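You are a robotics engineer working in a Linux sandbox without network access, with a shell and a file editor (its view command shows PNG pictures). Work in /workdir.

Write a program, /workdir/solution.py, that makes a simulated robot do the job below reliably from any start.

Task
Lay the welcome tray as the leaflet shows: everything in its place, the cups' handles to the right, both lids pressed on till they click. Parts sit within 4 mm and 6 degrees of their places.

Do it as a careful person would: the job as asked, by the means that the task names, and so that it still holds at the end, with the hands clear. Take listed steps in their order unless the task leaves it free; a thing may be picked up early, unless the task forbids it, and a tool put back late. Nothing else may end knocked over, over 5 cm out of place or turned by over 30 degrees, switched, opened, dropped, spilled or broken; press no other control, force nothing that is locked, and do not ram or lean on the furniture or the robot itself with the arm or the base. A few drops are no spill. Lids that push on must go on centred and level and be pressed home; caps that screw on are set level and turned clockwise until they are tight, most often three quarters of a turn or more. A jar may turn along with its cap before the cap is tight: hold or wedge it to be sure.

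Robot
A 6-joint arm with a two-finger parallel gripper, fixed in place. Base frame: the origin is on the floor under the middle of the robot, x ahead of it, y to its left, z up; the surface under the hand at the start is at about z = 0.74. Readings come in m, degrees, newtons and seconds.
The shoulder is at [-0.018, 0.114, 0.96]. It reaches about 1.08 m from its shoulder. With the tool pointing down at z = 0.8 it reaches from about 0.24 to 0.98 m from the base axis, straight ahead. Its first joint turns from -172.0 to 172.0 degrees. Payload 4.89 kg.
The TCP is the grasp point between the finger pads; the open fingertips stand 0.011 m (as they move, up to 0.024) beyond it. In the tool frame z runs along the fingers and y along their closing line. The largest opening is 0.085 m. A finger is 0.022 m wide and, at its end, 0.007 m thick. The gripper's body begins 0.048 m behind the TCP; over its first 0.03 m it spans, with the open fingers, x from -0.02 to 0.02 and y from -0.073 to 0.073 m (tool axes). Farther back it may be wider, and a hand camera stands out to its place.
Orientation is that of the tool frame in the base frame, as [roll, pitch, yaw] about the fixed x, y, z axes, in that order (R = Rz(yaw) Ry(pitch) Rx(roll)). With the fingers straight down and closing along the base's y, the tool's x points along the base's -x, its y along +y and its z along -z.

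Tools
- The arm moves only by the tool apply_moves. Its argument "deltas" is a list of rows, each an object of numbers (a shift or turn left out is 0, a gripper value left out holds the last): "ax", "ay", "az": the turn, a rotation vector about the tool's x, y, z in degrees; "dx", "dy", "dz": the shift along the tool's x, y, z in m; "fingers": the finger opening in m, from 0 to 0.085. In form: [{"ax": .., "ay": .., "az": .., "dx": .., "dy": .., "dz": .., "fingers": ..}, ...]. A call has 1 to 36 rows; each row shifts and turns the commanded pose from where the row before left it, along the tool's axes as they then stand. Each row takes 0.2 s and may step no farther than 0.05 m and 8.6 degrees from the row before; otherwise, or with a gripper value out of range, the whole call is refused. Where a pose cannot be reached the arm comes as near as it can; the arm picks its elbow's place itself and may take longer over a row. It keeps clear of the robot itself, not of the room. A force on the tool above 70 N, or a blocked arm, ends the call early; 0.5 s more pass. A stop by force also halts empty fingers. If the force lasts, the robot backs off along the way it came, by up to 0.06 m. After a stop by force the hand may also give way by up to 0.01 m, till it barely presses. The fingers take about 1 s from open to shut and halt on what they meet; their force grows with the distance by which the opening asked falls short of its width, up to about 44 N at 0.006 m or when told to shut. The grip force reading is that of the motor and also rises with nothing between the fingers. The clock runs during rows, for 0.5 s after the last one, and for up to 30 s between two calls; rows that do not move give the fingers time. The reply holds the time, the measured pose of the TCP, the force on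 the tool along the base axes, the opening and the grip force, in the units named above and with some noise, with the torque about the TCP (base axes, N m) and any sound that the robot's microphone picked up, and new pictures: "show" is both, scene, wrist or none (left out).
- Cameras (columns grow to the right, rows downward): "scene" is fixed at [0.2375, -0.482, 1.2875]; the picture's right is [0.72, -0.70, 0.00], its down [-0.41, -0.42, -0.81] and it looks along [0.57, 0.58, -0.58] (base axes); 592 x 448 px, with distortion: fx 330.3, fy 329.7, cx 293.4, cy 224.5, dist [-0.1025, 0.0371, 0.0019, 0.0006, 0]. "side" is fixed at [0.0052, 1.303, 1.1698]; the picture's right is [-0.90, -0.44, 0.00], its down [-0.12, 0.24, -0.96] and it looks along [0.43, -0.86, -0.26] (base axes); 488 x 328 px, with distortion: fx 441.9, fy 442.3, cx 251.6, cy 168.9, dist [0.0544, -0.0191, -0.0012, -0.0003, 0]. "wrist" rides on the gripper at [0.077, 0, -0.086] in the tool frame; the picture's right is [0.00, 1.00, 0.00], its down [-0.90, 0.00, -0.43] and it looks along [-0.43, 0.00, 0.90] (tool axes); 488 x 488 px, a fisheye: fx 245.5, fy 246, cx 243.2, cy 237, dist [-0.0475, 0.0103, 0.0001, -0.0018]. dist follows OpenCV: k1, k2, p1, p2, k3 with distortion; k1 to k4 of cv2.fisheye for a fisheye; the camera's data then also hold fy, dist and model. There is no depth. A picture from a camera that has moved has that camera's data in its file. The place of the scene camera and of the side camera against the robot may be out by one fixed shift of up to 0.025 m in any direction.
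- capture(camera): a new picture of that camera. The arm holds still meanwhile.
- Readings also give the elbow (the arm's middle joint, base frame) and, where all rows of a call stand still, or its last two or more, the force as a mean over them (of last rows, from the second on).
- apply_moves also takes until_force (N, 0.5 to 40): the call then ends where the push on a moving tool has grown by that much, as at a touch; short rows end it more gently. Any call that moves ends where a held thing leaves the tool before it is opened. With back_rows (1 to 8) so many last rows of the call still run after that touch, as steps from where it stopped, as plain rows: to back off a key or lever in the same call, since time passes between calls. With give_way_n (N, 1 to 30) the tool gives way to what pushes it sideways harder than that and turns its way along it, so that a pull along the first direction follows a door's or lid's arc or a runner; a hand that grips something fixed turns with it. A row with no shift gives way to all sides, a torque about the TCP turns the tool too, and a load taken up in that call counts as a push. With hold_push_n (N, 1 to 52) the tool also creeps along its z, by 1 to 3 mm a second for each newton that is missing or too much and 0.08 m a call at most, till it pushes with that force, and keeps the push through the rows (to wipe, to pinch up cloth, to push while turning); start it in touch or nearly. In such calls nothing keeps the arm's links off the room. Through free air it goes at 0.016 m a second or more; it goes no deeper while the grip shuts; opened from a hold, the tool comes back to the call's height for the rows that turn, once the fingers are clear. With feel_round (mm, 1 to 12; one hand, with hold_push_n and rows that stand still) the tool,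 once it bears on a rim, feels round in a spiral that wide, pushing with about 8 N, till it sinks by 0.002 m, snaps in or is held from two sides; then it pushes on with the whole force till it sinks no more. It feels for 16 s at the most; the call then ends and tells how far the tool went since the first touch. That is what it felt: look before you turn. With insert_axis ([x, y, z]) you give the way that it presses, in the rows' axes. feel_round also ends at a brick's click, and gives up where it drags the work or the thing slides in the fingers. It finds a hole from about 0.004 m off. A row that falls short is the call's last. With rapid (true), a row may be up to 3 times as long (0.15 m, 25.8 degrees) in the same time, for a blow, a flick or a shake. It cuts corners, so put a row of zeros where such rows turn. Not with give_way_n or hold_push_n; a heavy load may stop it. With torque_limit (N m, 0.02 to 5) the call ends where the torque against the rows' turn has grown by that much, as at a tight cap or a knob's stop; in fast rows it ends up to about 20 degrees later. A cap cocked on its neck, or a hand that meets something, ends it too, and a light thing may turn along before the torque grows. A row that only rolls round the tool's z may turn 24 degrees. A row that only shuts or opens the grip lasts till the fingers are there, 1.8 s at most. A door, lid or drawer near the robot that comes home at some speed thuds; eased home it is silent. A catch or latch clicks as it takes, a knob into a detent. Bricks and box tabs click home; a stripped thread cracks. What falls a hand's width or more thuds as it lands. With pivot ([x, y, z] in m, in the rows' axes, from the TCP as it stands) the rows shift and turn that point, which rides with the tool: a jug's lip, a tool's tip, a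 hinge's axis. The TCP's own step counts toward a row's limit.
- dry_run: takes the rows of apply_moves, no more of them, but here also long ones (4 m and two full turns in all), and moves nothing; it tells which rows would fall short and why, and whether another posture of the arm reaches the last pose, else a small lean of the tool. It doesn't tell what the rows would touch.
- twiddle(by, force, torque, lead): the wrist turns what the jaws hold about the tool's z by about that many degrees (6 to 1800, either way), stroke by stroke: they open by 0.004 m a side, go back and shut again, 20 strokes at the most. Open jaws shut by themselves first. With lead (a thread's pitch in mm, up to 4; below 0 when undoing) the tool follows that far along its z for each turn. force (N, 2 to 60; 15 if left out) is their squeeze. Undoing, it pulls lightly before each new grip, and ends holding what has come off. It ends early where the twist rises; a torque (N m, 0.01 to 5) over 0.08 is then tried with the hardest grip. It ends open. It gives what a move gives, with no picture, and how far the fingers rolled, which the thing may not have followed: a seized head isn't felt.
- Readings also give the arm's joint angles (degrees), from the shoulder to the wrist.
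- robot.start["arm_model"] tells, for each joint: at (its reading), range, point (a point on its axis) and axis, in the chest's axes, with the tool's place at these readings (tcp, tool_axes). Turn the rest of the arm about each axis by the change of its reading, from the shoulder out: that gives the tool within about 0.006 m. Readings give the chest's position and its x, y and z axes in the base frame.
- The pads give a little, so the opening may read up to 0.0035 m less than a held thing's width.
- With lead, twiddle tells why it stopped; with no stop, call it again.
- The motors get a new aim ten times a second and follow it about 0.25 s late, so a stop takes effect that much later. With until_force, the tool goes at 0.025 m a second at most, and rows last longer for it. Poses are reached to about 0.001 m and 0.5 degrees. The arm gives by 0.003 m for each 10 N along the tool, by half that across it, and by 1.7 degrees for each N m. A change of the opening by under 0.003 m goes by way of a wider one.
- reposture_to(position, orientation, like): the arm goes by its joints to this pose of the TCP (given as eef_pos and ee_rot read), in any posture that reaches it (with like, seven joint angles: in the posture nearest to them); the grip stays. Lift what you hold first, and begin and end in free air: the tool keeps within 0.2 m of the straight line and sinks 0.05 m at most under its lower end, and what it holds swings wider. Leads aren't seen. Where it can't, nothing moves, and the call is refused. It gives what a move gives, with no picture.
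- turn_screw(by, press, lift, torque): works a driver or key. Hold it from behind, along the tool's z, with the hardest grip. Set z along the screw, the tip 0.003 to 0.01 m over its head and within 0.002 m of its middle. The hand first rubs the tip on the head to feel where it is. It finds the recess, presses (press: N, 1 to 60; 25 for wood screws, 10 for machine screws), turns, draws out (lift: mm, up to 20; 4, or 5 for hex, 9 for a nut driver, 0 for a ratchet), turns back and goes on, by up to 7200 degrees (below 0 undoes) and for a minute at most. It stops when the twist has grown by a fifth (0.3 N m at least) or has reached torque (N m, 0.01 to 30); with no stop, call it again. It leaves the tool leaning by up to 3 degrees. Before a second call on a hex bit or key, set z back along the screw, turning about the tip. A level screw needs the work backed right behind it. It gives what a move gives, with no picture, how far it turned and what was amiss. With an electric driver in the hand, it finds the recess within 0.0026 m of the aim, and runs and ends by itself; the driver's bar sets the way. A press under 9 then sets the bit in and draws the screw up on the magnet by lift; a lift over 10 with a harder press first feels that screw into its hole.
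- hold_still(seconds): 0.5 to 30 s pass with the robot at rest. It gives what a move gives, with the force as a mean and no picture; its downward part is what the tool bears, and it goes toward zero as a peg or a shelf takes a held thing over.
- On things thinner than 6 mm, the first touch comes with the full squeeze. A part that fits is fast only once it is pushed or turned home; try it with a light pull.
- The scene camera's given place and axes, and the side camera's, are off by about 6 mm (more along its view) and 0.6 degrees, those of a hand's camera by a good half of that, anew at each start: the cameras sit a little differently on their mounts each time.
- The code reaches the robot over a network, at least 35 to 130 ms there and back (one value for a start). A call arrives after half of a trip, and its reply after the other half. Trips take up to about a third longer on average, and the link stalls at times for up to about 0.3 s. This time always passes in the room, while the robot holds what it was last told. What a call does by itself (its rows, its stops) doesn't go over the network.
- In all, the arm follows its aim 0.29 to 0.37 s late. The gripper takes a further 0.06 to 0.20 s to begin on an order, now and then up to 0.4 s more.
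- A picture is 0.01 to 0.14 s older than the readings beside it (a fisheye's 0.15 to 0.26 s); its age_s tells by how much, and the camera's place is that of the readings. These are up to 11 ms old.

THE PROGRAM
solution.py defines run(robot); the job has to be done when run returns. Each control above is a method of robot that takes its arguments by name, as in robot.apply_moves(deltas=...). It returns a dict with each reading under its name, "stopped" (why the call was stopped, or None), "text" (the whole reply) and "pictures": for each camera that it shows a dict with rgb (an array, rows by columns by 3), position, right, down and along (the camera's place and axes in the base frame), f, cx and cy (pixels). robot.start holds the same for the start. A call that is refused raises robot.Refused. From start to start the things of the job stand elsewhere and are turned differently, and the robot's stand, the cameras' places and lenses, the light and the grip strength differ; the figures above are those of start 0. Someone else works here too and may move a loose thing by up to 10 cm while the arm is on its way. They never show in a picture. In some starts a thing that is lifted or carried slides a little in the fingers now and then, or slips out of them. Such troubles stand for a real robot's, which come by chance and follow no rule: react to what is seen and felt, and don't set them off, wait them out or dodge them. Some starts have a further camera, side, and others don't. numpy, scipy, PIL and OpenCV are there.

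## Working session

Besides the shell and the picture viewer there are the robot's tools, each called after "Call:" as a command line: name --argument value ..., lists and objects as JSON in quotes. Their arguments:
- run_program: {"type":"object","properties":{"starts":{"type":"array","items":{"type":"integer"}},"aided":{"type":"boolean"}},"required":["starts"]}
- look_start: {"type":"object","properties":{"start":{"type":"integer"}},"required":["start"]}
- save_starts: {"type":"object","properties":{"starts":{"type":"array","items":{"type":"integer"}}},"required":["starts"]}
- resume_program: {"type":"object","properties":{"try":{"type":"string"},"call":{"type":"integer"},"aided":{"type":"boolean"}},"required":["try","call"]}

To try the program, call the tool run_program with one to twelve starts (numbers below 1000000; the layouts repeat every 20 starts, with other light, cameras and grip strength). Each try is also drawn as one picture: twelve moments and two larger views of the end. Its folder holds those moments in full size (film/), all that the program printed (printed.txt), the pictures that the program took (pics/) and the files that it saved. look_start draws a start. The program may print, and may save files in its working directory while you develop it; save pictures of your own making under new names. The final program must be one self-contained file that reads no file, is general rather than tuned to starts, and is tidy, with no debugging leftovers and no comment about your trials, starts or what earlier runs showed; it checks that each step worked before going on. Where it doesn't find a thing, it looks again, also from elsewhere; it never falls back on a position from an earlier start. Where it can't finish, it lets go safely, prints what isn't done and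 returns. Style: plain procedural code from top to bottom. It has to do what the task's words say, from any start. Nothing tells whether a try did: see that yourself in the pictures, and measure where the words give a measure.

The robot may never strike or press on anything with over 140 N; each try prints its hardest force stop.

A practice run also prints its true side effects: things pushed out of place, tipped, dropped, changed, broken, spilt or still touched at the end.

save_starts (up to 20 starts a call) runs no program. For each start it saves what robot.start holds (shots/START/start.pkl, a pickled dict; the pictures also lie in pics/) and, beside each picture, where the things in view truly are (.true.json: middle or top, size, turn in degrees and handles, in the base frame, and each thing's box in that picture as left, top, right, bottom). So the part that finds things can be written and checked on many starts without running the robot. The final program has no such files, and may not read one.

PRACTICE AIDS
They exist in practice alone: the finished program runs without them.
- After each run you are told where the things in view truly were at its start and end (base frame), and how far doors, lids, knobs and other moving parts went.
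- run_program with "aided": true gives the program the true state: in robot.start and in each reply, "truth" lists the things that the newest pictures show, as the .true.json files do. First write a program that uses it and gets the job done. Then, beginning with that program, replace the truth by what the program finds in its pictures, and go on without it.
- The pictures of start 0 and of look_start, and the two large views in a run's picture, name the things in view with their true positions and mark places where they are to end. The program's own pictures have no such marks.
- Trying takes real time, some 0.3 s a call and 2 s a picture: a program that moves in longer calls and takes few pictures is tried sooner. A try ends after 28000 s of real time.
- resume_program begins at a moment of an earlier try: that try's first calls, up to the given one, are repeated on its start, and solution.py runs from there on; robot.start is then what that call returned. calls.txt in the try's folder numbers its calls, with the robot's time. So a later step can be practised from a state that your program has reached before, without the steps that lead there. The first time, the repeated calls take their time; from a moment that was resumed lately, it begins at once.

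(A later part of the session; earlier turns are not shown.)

View /workdir/v/a.png

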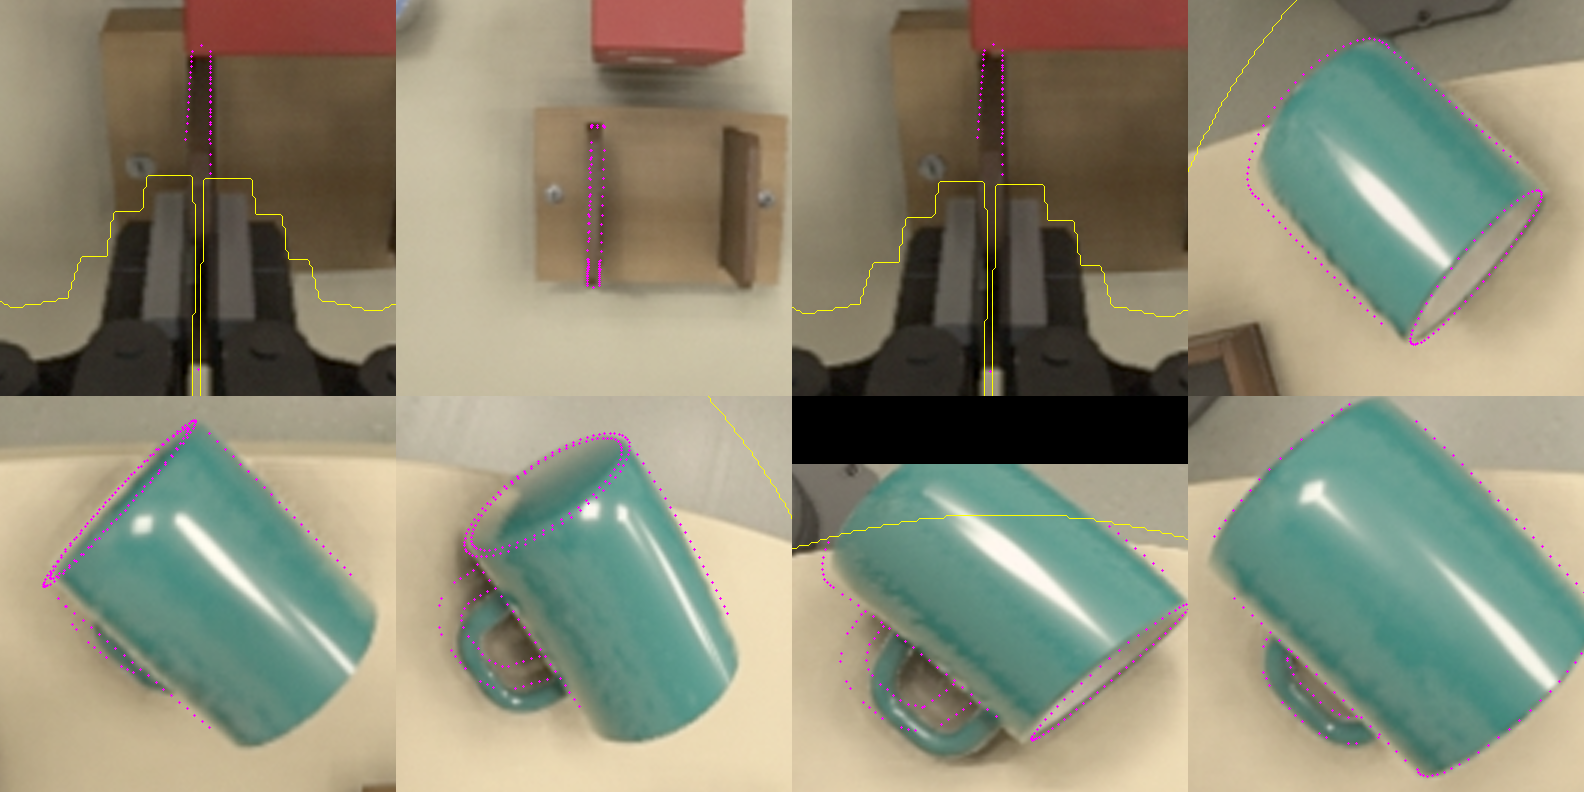

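```bash
cd /workdir && ls && cat build.sh && wc -l src/*.py && cat src/a_head.py src/b_models.py
```

```text
__pycache__
build.sh
cal1.py
collect.py
cols.pkl
dbg.py
dev.py
dev2.py
drops.py
ds19.py
e1.py
e10.py
e11.py
e12.py
e2.py
e3.py
e4.py
e5.py
e6.py
e7.py
e8.py
e9.py
ed.py
fitted.pkl
geo.py
harn_arm.py
harn_drop.py
harn_inj.py
k0.npy
lg.py
lib0.py
mont.py
mounts.pkl
pics
runs
shots
show.py
solution.py
src
src_014
src_019
src_021
start0
stats.py
t1.py
t10.py
t11.py
t12.py
t13.py
t14.py
t15.py
t16.py
t17.py
t18.py
t19.py
t2.py
t20.py
t21.py
t22.py
t23.py
t24.py
t25.py
t26.py
t27.py
t28.py
t29.py
t3.py
t30.py
t31.py
t32.py
t33.py
t34.py
t35.py
t36.py
t37.py
t38.py
t39.py
t4.py
t40.py
t41.py
t42.py
t43.py
t44.py
t45.py
t46.py
t47.py
t48.py
t49.py
t5.py
t50.py
t51.py
t52.py
t53.py
t54.py
t55.py
t56.py
t57.py
t58.py
t59.py
t6.py
t60.py
t61.py
t62.py
t63.py
t64.py
t7.py
t8.py
t9.py
t_cal.py
t_col.py
t_det.py
t_fit.py
t_plan.py
tomo.py
v
#!/bin/sh
cd /workdir; cat src/*.py > ${1:-solution.py}; [ -n "$2" ] && cat dbg.py >> ${1:-solution.py}; python3 -m py_compile ${1:-solution.py}
   68 src/a_head.py
  395 src/b_models.py
  241 src/c_vision.py
  252 src/d_find.py
  195 src/e_arm.py
   59 src/f_survey.py
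  367 src/g_handle.py
  172 src/h_run.py
 1749 total
"""Lay the welcome tray as the leaflet shows.

Lengths are in m and angles in degrees. A pose is a 4 x 4 matrix in the base frame.
Every thing has its origin in the middle of its foot, with z up through it.
"""
import cv2
import numpy as np
from scipy.spatial.transform import Rotation

TABLE = 0.74
X, Y, Z = np.eye(3)
DOWN = np.diag([-1.0, 1.0, -1.0, 1.0])


# ---------------------------------------------------------------- poses

def shift(x=0.0, y=0.0, z=0.0):
    pose = np.eye(4)
    pose[:3, 3] = x, y, z
    return pose


def turn(axis, degrees):
    pose = np.eye(4)
    pose[:3, :3] = cv2.Rodrigues(np.radians(degrees) * np.asarray(axis, float))[0]
    return pose


def inverse(pose):
    back = np.eye(4)
    back[:3, :3] = pose[:3, :3].T
    back[:3, 3] = -pose[:3, 3] @ pose[:3, :3]
    return back


def apply(pose, points):
    return np.asarray(points) @ pose[:3, :3].T + pose[:3, 3]


def from_twist(twist):
    """The pose for three shifts and a rotation vector in radians."""
    return shift(*twist[:3]) @ turn(twist[3:], np.degrees(1.0))


def to_twist(pose):
    return np.r_[pose[:3, 3], Rotation.from_matrix(pose[:3, :3]).as_rotvec()]


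def unit(vectors):
    return vectors / (np.linalg.norm(vectors, axis=-1, keepdims=True) + 1e-12)


def angle_between(a, b):
    return np.degrees(np.arctan2(np.linalg.norm(np.cross(a, b)), np.dot(a, b)))


def tilt_of(pose, upright=Z):
    return angle_between(pose[:3, 2], upright)


def heading(vector):
    return np.degrees(np.arctan2(vector[1], vector[0]))


def wrap(degrees):
    return (degrees + 180.0) % 360.0 - 180.0


# ---------------------------------------------------------------- shapes of the things
#
# solids: boxes and drums, for hiding and for clearance.
# edges:  rows of point, direction, weight, "shows in hue only", side from which it shows.
# skin:   points on the surface, by colour.
# mark:   colour, middle and size of the patch by which the thing is first spotted.
# period: the turn after which it looks the same again, 0 for a round thing.
# rods:   both ends and the radii of round pieces, whose outline depends on the view.
# hides:  the solids that hide its own edges.
# holds:  the grasps, each with a cost, the tool's pose on the thing and the width there.
# falls:  the turns in which it may come to rest after a fall.
# rights: the tilt from which it rights itself when it is let go.

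ALL_ROUND = range(0, 360, 15)
LEANS = np.arange(-180, 180, 7.5)


def fingertip(opening):
    """How far the fingertips stand beyond the TCP."""
    return np.interp(opening, [0, 0.02, 0.04, 0.06, 0.075, 0.085], [0.0239, 0.0241, 0.0227, 0.0188, 0.0146, 0.0112])


def hold(point, bite, width, spins, cost=0.0, least_lean=0, most_lean=180):
    """Grasps whose fingertips reach past the point by the bite, turned and leaning all ways."""
    tip = shift(z=bite - fingertip(width))
    return [dict(cost=cost, grasp=shift(*point) @ turn(Z, spin) @ DOWN @ turn(Y, lean) @ tip, width=width, probe=False)
            for spin in spins for lean in LEANS if least_lean <= abs(lean) <= most_lean]


def pinch(corner, width, cost, most_lean=70, probe=False):
    """Grasps on a low thing: the pads shut along the pose's x, with their lowest corners at its origin.

    With probe, the fingertips first feel for what the thing lies on.
    """
    return [dict(cost=cost, width=width, probe=probe, grasp=corner @ turn(Z, spin) @ DOWN @ turn(Y, lean)
                 @ shift(0.011 * np.sign(lean), 0, -fingertip(width)))
            for spin in (90, 270) for lean in LEANS if abs(lean) <= most_lean]


def box(x, y, foot, top, half_x, half_y):
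    return False, shift(x, y, (foot + top) / 2), np.array([half_x, half_y, (top - foot) / 2])


def drum(foot, top, radius):
    return True, shift(z=(foot + top) / 2), np.array([radius, radius, (top - foot) / 2])


def edge(points, directions, weight=1.0, hue=False, side=0.0):
    rows = np.zeros((len(points), 11))
    rows[:, :3], rows[:, 3:6], rows[:, 6], rows[:, 7], rows[:, 8:] = points, unit(directions), weight, hue, side
    return rows


def line(a, b, step=0.003, **marks):
    a, b = np.array(a, float), np.array(b, float)
    count = max(1, int(np.linalg.norm(b - a) / step))
    return edge(a + (np.arange(count)[:, None] + 1) / (count + 1) * (b - a), b - a, **marks)


def ring(x, y, z, radius, step=0.003, facing=0, stretch=1.0, side=0.0, **marks):
    angles = np.linspace(0, 2 * np.pi, 4 * int(np.pi * radius / step / 2 + 1), endpoint=False)
    out = np.c_[np.cos(angles), np.sin(angles), 0 * angles]
    scale = [1, stretch, 1]
    return edge(radius * out * scale + [x, y, z], np.cross(Z, out) * scale, side=side + facing * out, **marks)


def foot_ring(radius, from_above=0.25):
    """The foot's edge, which is clear from below but in shadow from above."""
    below = ring(0, 0, 0, radius, side=-Z)
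    return np.vstack([below, ring(0, 0, 0, radius, side=Z, weight=from_above)]) if from_above else below


def frame(x, y, z, half_x, half_y, facing=0, side=0.0, **marks):
    sides = []
    for out in (X, Y, -X, -Y):
        middle = [x, y, z] + out * [half_x, half_y, 0]
        along = np.cross(Z, out) * [half_x, half_y, 0]
        sides.append(line(middle - along, middle + along, side=side + facing * out, **marks))
    return np.vstack(sides)


def block(x, y, foot, top, half_x, half_y, **marks):
    posts = [line([x + i * half_x, y + j * half_y, foot], [x + i * half_x, y + j * half_y, top], **marks)
             for i in (-1, 1) for j in (-1, 1)]
    return np.vstack([frame(x, y, top, half_x, half_y, **marks), frame(x, y, foot, half_x, half_y, **marks)] + posts)


def coat(solid, step=0.008):
    """Points all over a solid."""
    is_round, pose, half = solid
    spans = [np.linspace(-1, 1, 2 * int(h / step + 1) + 1)[1::2] * h for h in half]
    points = []
    for axis in (2,) if is_round else (0, 1, 2):
        faces = list(spans)
        faces[axis] = [-half[axis], half[axis]]
        points.append(np.stack(np.meshgrid(*faces), -1).reshape(-1, 3))
    if is_round:
        points = [points[0][np.hypot(points[0][:, 0], points[0][:, 1]) < 0.9 * half[0]]]
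        points += [ring(0, 0, z, half[0], step)[:, :3] for z in spans[2]]
    return apply(pose, np.vstack(points))


def dots(*edges):
    return np.vstack(edges)[:, :3]


def moved_edges(pose, edges):
    return np.c_[apply(pose, edges[:, :3]), edges[:, 3:6] @ pose[:3, :3].T, edges[:, 6:8], edges[:, 8:] @ pose[:3, :3].T]


def tilted(tilts, sides=(0,)):
    """Turns that tip a thing over by the tilts, with its side of that heading up."""
    return [turn(Y, -tilt) @ turn(Z, -side) for tilt in tilts for side in sides]


def shape(solids, edges, skin, mark, period, rods=(), hides=None, holds=(), falls=(), rights=20):
    hull = np.vstack([coat(solid) for solid in solids])
    twins = [turn(Z, angle) for angle in range(0, 360, period or 15)]
    return dict(solids=solids, edges=np.vstack(edges), skin=skin, mark=mark, period=period, rods=rods,
                hides=hides or solids, holds=holds, falls=list(falls), rights=rights,
                hull=hull, size=np.linalg.norm(hull, axis=1).max(), twins=twins)


TABLE_TOP = box(0, 0, 0, TABLE, 2, 2)
FLOOR, MAT = 0.008, 0.017
CANISTER_WELLS = [(0.050, 0.090), (0.135, 0.090)]
MILK_WELLS = [(-0.135, 0.017), (-0.045, 0.017), (0.045, 0.017), (0.135, 0.017)]
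CUP_WELLS = [(-0.135, -0.075), (0.040, -0.075)]
RACK_WELL = (-0.088, 0.090)
SPOON_RESTS = [(-0.040, -0.0673), (0.140, -0.0673)]


def cradle(x, y, seat):
    """The bar and the two posts that hold a spoon's handle."""
    return [box(x, y, 0, seat, 0.0116, 0.003)] + [box(x + dx, y, 0, seat + 0.005, 0.0022, 0.003) for dx in (-0.0094, 0.0094)]


def tray_shape():
    wells = ([(*w, 0.025) for w in CANISTER_WELLS] + [(*w, 0.017) for w in MILK_WELLS]
             + [(*w, 0.0305) for w in CUP_WELLS])
    edges = [frame(0, 0, 0.027, 0.19, 0.135, facing=-1, step=0.008, weight=0.1)]
    for z, facing in ((MAT, 1), (FLOOR, -1)):
        edges += [ring(x, y, z, r, 0.004, facing, hue=True) for x, y, r in wells]
        edges.append(frame(*RACK_WELL, z, 0.08, 0.03, facing, step=0.004, hue=True))
    floors = dots(frame(*RACK_WELL, 0.012, 0.07, 0.02, step=0.02),
                  *[ring(x, y, 0.012, r - 0.009, 0.015) for x, y, r in wells])
    mat = dots(frame(*RACK_WELL, MAT, 0.088, 0.037, step=0.02), frame(0, 0, MAT, 0.177, 0.122, step=0.03),
               *[ring(x, y, MAT, r + 0.008, 0.02) for x, y, r in wells])
    rim = [box(0, s * 0.132, 0, 0.027, 0.19, 0.003) for s in (-1, 1)]
    rim += [box(s * 0.187, 0, 0, 0.027, 0.003, 0.135) for s in (-1, 1)]
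    cradles = []
    for x, y in [(x, y + dy) for x, y in SPOON_RESTS for dy in (0.003, -0.045)]:
        cradles += cradle(x, y, 0.0215)
        edges += [frame(x + dx, y, 0.0265, 0.0022, 0.003, step=0.002) for dx in (-0.0094, 0.0094)]
        edges += [frame(x, y, MAT, 0.0116, 0.003, facing=1), frame(x, y, 0.0215, 0.0072, 0.003)]
    return shape([box(0, 0, 0, MAT, 0.19, 0.135)] + rim + cradles, edges, dict(mat=mat, walnut=floors),
                 ("mat", MAT * Z, 0.07), 360, hides=rim + cradles)


def leaflet_shape():
    board = shift(z=0.134) @ turn(X, 60)
    edges = [frame(0, 0, 0, 0.21, 0.1485, step=0.012), frame(0.125, -0.104, 0, 0.048, 0.035, step=0.005)]
    dark = dots(frame(0.125, -0.104, 0, 0.044, 0.031, step=0.01), frame(-0.025, -0.1, 0, 0.04, 0.01, step=0.01))
    paper = dots(frame(0, 0, 0, 0.205, 0.143, step=0.03), frame(0.125, -0.1, 0, 0.06, 0.043, step=0.02))
    tent = False, board @ shift(z=-0.06), np.array([0.21, 0.1485, 0.06])
    return shape([tent], [moved_edges(board, np.vstack(edges))], dict(mat=apply(board, dark), white=apply(board, paper)),
                 ("mat", apply(board, [0.125, -0.104, 0]), 0.02), 360)


def rack_shape():
    walls = [box(0, s * 0.026, 0, 0.036, 0.079, 0.003) for s in (-1, 1)]
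    walls += [box(s * 0.076, 0, 0, 0.036, 0.003, 0.029) for s in (-1, 1)]
    inner = frame(0, 0, 0.036, 0.073, 0.023)
    edges = [block(0, 0, 0, 0.036, 0.079, 0.029), inner[np.abs(np.abs(inner[:, 0]) - 0.025) > 0.003]]
    for x, y in [(x, y) for x in (-0.025, 0.025) for y in (-0.0245, 0.0245)]:
        notch = frame(x, y, 0.036, 0.0027, 0.0015, step=0.001)
        edges.append(notch[np.abs(notch[:, 1]) > 0.0231])
    skin = dots(frame(0, 0, 0.036, 0.0765, 0.0272, step=0.004), *[frame(0, 0, z, 0.079, 0.029, step=0.012) for z in (0.012, 0.026)])
    holds = [hold((x, 0, 0.03), 0.008, 0.058, (0, 180), 35 * abs(x)) for x in (0, -0.015, 0.015, -0.03, 0.03)]
    holds += [hold((0, y, 0.027), 0.01, 0.006, (0, 180), 1.5, most_lean=45) for y in (-0.026, 0.026)]
    return shape(walls + [box(0, 0, 0, 0.004, 0.079, 0.029)], edges, dict(wood=skin), ("wood", 0.025 * Z, 0.025), 180,
                 holds=sum(holds, []), falls=tilted([25], [90]) + tilted([12]))


def divider_shape():
    body = box(0, 0, 0, 0.054, 0.002, 0.025)
    edges = [line([x, -0.021, z], [x, 0.021, z]) for x in (-0.002, 0.002) for z in (0, 0.054)]
    edges += [line([x, y, 0.004], [x, y, 0.05]) for x in (-0.002, 0.002) for y in (-0.025, 0.025)]
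    corners = [(np.array([-0.002, y, z]), np.array([0.002, y, z]), 0.004) for y in (-0.021, 0.021) for z in (0.004, 0.05)]
    cross = [box(0, 0, 0.004, 0.05, 0.002, 0.025), box(0, 0, 0, 0.054, 0.002, 0.021)]
    holds = hold((0, 0, 0.046), 0.008, 0.004, (90, 270), most_lean=70)
    for face in (turn(Y, 90) @ shift(z=-0.0008), turn(Y, -90) @ shift(z=-0.0008)):
        holds += pinch(shift(z=0.049) @ face @ turn(Z, 90), 0.05, 1, probe=True)
        holds += pinch(shift(z=0.027) @ face @ turn(Z, 90), 0.05, 1, 15, probe=True)
        holds += pinch(shift(z=0.027) @ face, 0.054, 1, 15, probe=True)
    flip = shift(z=0.054) @ turn(X, 180)
    holds += [dict(one, grasp=flip @ one["grasp"]) for one in holds]
    falls = tilted((18, 36, 54, 72, 90), (0, 90)) + [turn(Y, -tilt) @ turn(X, 90) for tilt in (25, 50, 72)]
    divider = shape([body], edges, dict(brown=coat(body)), ("brown", 0.035 * Z, 0.008), 180, corners, cross,
                    holds, falls, 2)
    return dict(divider, twins=divider["twins"] + [flip @ twin for twin in divider["twins"]])


def pack_shape(colour):
    carton = box(0, 0, 0.0003, 0.0717, 0.0206, 0.0206)
    leaf = np.array([(8, 39.5), (-2, 35.7), (-8.3, 30.7), (-10.2, 24.5), (-8, 19.2), (-2, 20.2), (3.5, 25), (6, 32), (8, 39.5)])
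    plain = [(x, z) for x in (-14, 14) for z in (4, 20, 24, 32, 40)] + [(-4, 43), (0, 43), (4, 43), (0, 4), (0, 15), (0, 69)]
    leaf, plain = (np.insert(points, 1, -20.6, axis=1) / 1000 for points in (leaf, np.array(plain, float)))
    sides = [turn(Z, angle) for angle in range(0, 360, 90)]
    edges = [block(0, 0, 0.0003, 0.0717, 0.0206, 0.0206)]
    edges += [moved_edges(side, line(a, b, side=-Y)) for side in sides for a, b in zip(leaf, leaf[1:])]
    skin = np.vstack([apply(side, plain) for side in sides] + [dots(frame(0, 0, z, 0.014, 0.014, step=0.007)) for z in (0, 0.072)])
    holds = hold((0, 0, 0.056), 0.014, 0.042, range(0, 360, 90))
    holds += hold((0, 0, 0.036), 0.012, 0.042, range(0, 360, 90), 0.3, least_lean=30)
    holds += [dict(one, grasp=shift(z=0.036) @ turn(X, 90) @ one["grasp"]) for one in hold((0, 0, 0), 0.004, 0.072, (0, 180), 2)]
    return shape([box(0, 0, 0, 0.072, 0.021, 0.021)], edges, {colour: skin}, (colour, 0.05 * Z, 0.012), 90, [],
                 [carton], holds, tilted((25, 55, 90, 120, 180)))


def canister_shape(colour):
    body = drum(0, 0.06, 0.024)
    edges = [ring(0, 0, 0.06, 0.0238), ring(0, 0, 0.06, 0.0206), foot_ring(0.0235)]
    holds = hold((0, 0, 0.042), 0.014, 0.048, ALL_ROUND) + hold((0, 0, 0.03), 0.012, 0.048, ALL_ROUND, -0.3, 30)
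    return shape([body], edges, {colour: coat(body, 0.01)}, (colour, 0.045 * Z, 0.012), 0,
                 [(0.003 * Z, 0.058 * Z, 0.024)], holds=holds, falls=tilted((25, 55, 90, 120, 180)), rights=25)


def lid_shape():
    solids = [drum(0, 0.008, 0.0205), drum(0.008, 0.0135, 0.0245), drum(0.0135, 0.026, 0.0075)]
    edges = [ring(0, 0, 0.0135, 0.0245, facing=-1), ring(0, 0, 0.008, 0.0245, facing=1),
             ring(0, 0, 0.026, 0.0075, 0.002), foot_ring(0.0205, 0)]
    holds = hold((0, 0, 0.022), 0.006, 0.016, ALL_ROUND, most_lean=60)
    holds += hold((0, 0, 0.011), 0.005, 0.049, ALL_ROUND, 2, least_lean=30)
    return shape(solids, edges, dict(wood=coat(solids[1])), ("wood", 0.014 * Z, 0.012), 0,
                 [(0.015 * Z, 0.025 * Z, 0.0078)], holds=holds, falls=tilted((25, 55, 90, 145, 180)), rights=50)


def milk_shape():
    solids = [drum(0, 0.012, 0.0152), drum(0.012, 0.027, 0.0164), drum(0.027, 0.028, 0.0184)]
    edges = [ring(0, 0, 0.028, 0.0184, 0.002), ring(0, 0, 0.028, 0.0142, 0.002), foot_ring(0.0152)]
    white = np.vstack([coat(drum(0, 0.027, 0.0162)), dots(ring(0, 0, 0.028, 0.011))])
    holds = hold((0, 0, 0.0265), 0.0135, 0.0368, ALL_ROUND) + hold((0, 0, 0.0265), 0.008, 0.0368, ALL_ROUND, 0.3)
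    holds += hold((0, 0, 0.013), 0.004, 0.033, ALL_ROUND, 0.3, least_lean=90)
    return shape(solids, edges, dict(white=white, blue=dots(ring(0, 0, 0.028, 0.0163))), ("blue", 0.028 * Z, 0.014), 0,
                 [(0.001 * Z, 0.025 * Z, 0.0152, 0.0171)], holds=holds, falls=tilted((25, 55, 84, 150, 180)), rights=30)


def cup_shape():
    body, handle = drum(0, 0.072, 0.0297), box(0.0425, 0, 0.02, 0.063, 0.014, 0.004)
    bow = np.array([(31, 0, 59.5), (43, 0, 59.3), (49.5, 0, 55), (52, 0, 48), (52, 0, 35), (47.5, 0, 27), (31, 0, 23.5)]) / 1000
    edges = [ring(0, 0, 0.072, 0.0297), ring(0, 0, 0.072, 0.027), foot_ring(0.028)]
    wall = dots(*[ring(0, 0, z, 0.0297, 0.012) for z in (0.012, 0.036, 0.06)], ring(0, 0, 0.072, 0.0283, 0.012),
                *[line(a, b, 0.002) for a, b in zip(bow, bow[1:])])
    rods = [(0.008 * Z, 0.07 * Z, 0.0297)] + [(a, b, 0.0037) for a, b in zip(bow, bow[1:])]
    holds = []
    for spin in ALL_ROUND:
        cost = 0 if 30 < abs(wrap(spin + 180)) < 75 else 0.6  # The handle shows best ahead and to one side.
        holds += hold((0, 0, 0.054), 0.014, 0.059, [spin], cost)
        holds += hold((0, 0, 0.034), 0.01, 0.059, [spin], cost - 0.3, least_lean=30)
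    falls = tilted([90], range(-120, 121, 40)) + tilted([25], range(0, 360, 90)) + tilted([180])
    return shape([body, handle], edges, dict(teal=wall, glaze=dots(ring(0, 0, 0.072, 0.018, 0.01))),
                 ("teal", 0.04 * Z, 0.018), 360, rods, [body], holds, falls, 25)


def spoon_shape():
    handle, bowl = box(0, -0.0225, 0, 0.009, 0.006, 0.0345), box(0, 0.04, 0.001, 0.007, 0.011, 0.017)
    edges = [ring(0, 0.0398, 0.007, 0.0117, stretch=1.4, weight=0.5)]
    for z, out in ((0.0087, Z), (0.0003, -Z)):
        edges += [frame(0, -0.0225, z, 0.0057, 0.0342, facing=-1), frame(0, -0.0225, z, 0.0057, 0.0342, side=-out)]
    wood = [frame(0, -0.0225, z, 0.003, 0.031, step=0.006) for z in (0, 0.009)]
    wood += [line([x, -0.054, 0.0045], [x, 0.009, 0.0045], 0.006) for x in (-0.006, 0.006)]
    skin = dict(wood=dots(*wood), steel=dots(ring(0, 0.04, 0.007, 0.007, stretch=1.4)))
    holds = [hold((0, y, 0.005), bite, 0.012, (90, 270), cost + 60 * abs(y + 0.021), most_lean=30)
             for bite, cost in ((0.005, 0), (0.003, 0.9), (0.0005, 3)) for y in (-0.021, -0.026, -0.016)]
    holds += [pinch(shift(0, y, 0.0045) @ turn(Y, roll) @ shift(z=-0.003), 0.009 if roll % 180 else 0.012, cost)
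              for roll in range(0, 360, 90) for y, cost in ((-0.021, 1.5), (-0.046, 2.5), (0.0, 2.5))]
    falls = tilted((35, 90, 145), (0, 180)) + tilted([180]) + tilted((12, 168), (90, 270))
    return shape([handle, bowl], edges, skin, ("wood", np.array([0, -0.0225, 0.009]), 0.008), 360, [], [handle],
                 sum(holds, []), falls, 70)


def stand_shape(plate, solids, part, slots, period):
    """A stand is found together with the two parts in its slots."""
    half = plate[2]
    edges = [block(0, 0, 0, 2 * half[2], half[0], half[1])] + [moved_edges(slot, part["edges"]) for slot in slots]
    skin = {colour: np.vstack([apply(slot, points) for slot in slots]) for colour, points in part["skin"].items()}
    skin["wood"] = np.vstack([coat(plate, 0.012), skin.get("wood", np.zeros((0, 3)))])
    hides = [plate] + [(False, slot @ pose, size) for slot in slots for _, pose, size in part["hides"]]
    return dict(shape(solids, edges, skin, ("wood", 2 * half[2] * Z, 0.02), period, hides=hides), slots=slots)


def divider_stand_shape(divider):
    solids = [box(0, 0, 0, 0.004, 0.045, 0.032), box(0, 0, 0, 0.016, 0.0213, 0.032)]
    for side in (-1, 1):
        solids += [box(side * 0.036, 0, 0, 0.016, 0.009, 0.032), box(0, side * 0.029, 0, 0.016, 0.045, 0.003)]
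    slots = [shift(x, 0, 0.004) for x in (-0.024, 0.024)]
    return stand_shape(box(0, 0, 0, 0.016, 0.045, 0.032), solids, divider, slots, 180)


def spoon_stand_shape(spoon):
    plate = box(0, 0, 0, 0.004, 0.0355, 0.0335)
    cradles = [solid for x in (-0.022, 0.022) for y in (-0.024, 0.024) for solid in cradle(x, y, 0.01)]
    return stand_shape(plate, [plate] + cradles, spoon, [shift(x, 0.021, 0.01) for x in (-0.022, 0.022)], 360)


SHAPES = {"tray": tray_shape(), "leaflet": leaflet_shape(), "rack": rack_shape(), "divider": divider_shape(),
          "red pack": pack_shape("red"), "green pack": pack_shape("green"), "yellow pack": pack_shape("yellow"),
          "coffee canister": canister_shape("coffee"), "sugar canister": canister_shape("white"),
          "lid": lid_shape(), "milk": milk_shape(), "cup": cup_shape(), "spoon": spoon_shape()}
SHAPES["divider stand"] = divider_stand_shape(SHAPES["divider"])
SHAPES["spoon stand"] = spoon_stand_shape(SHAPES["spoon"])


def new_thing(kind, pose, lost=False):
    """base: what it has been put on. home: where it last rested. failed: grasps that did not work."""
    return dict(kind=kind, shape=SHAPES[kind], pose=pose, home=pose, base=None, lost=lost, searches=0, failed=[])


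def nearest_twin(thing, pose):
    """Of the poses in which the thing looks just as it does, the one that is turned most like the given one."""
    twins = [thing["pose"] @ twin for twin in thing["shape"]["twins"]]
    return max(twins, key=lambda twin: (twin * pose)[:3, :3].sum())


def solids_of(things, key="solids"):
    return [(is_round, thing["pose"] @ pose, half) for thing in things
            for is_round, pose, half in thing["shape"][key]]


def distance_to(solids, points):
    """How far each point is from the nearest of the solids; below 0 inside."""
    nearest = np.ones(len(points))
    for is_round, pose, half in solids:
        gaps = np.abs((points - pose[:3, 3]) @ pose[:3, :3])
        gaps = np.c_[np.hypot(gaps[:, 0], gaps[:, 1]), gaps[:, 2]] - half[1:] if is_round else gaps - half
        nearest = np.minimum(nearest, np.linalg.norm(np.maximum(gaps, 0), axis=1) + np.minimum(gaps.max(1), 0))
    return nearest


def hidden(solids, points, eye, margin=-0.0004):
    """Which points lie behind one of the solids, seen from the eye."""
    behind = np.zeros(len(points), bool)
    for is_round, pose, half in solids:
        half = np.maximum(half + margin, 1e-4)
        start = (points - pose[:3, 3]) @ pose[:3, :3]
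        ray = (eye - pose[:3, 3]) @ pose[:3, :3] - start + 1e-9
        a, b = (-half - start) / ray, (half - start) / ray
        enter, leave = np.minimum(a, b).max(1), np.maximum(a, b).min(1)
        if is_round:
            length = (ray[:, :2] ** 2).sum(1)
            closest = -(start[:, :2] * ray[:, :2]).sum(1) / length
            spread = np.sqrt(np.maximum(closest ** 2 - ((start[:, :2] ** 2).sum(1) - half[0] ** 2) / length, 0))
            enter, leave = np.maximum(enter, closest - spread), np.minimum(leave, closest + spread)
        behind |= (leave > np.maximum(enter, 0)) & (enter < 1)
    return behind


# ---------------------------------------------------------------- shape of the hand

CAMERA = shift(0.077, 0, -0.086) @ turn(Y, -25.55) @ turn(Z, 90)


def finger_links(opening):
    """One finger as bars in the tool frame: both ends as (y, z), radius, half width along x."""
    y, z = opening / 2, fingertip(opening)
    knuckle = [np.interp(opening, [0, 0.045, 0.085], values) for values in ([0.056, 0.063, 0.066], [-0.064, -0.08, -0.098])]
    return [((y + 0.0035, z - 0.0035), (y + 0.0035, z - 0.036), 0.0035, 0.011),
            ((y + 0.008, z - 0.013), (y + 0.008, z - 0.04), 0.004, 0.009),
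            ((y + 0.007, z - 0.043), (0.0127, -0.076), 0.007, 0.0195),
            ((y + 0.025, z - 0.049), knuckle, 0.007, 0.0135),
            ((y + 0.009, z - 0.043), (y + 0.025, z - 0.049), 0.007, 0.0135)]


def hand_solids(opening):
    solids = [box(0, 0, -0.1, -0.05, 0.02, 0.024), box(0, 0, -0.1, -0.06, 0.02, 0.036)]
    for side in (-1, 1):
        for a, b, radius, width in finger_links(opening):
            a, b = np.array([0, side * a[0], a[1]]), np.array([0, side * b[0], b[1]])
            pose = shift(*(a + b) / 2) @ turn(X, np.degrees(np.arctan2(a[1] - b[1], b[2] - a[2])))
            solids.append((False, pose, np.array([width, radius, np.linalg.norm(b - a) / 2 + radius])))
    return solids


def hand_balls(opening):
    """The hand as balls in the tool frame: x, y, z, radius. The finger pads come first."""
    balls = []
    for a, b, radius, width in finger_links(opening):
        for y, z in np.linspace(a, b, 6):
            balls += [(x, side * y, z, radius) for side in (-1, 1) for x in np.linspace(radius - width, width - radius, 3)]
    balls += [(x, y, -0.06, 0.012) for x in (-0.009, 0.009) for y in (-0.018, 0, 0.018)]
    balls += [(0, 0, z, 0.042) for z in (-0.11, -0.14, -0.17, -0.2)] + [(0, 0, -0.242, 0.06)]
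    balls += [(-0.04, 0, -0.1, 0.022), (0.055, 0, -0.112, 0.015), (0.082, 0, -0.098, 0.026)]
    return np.array(balls)
```

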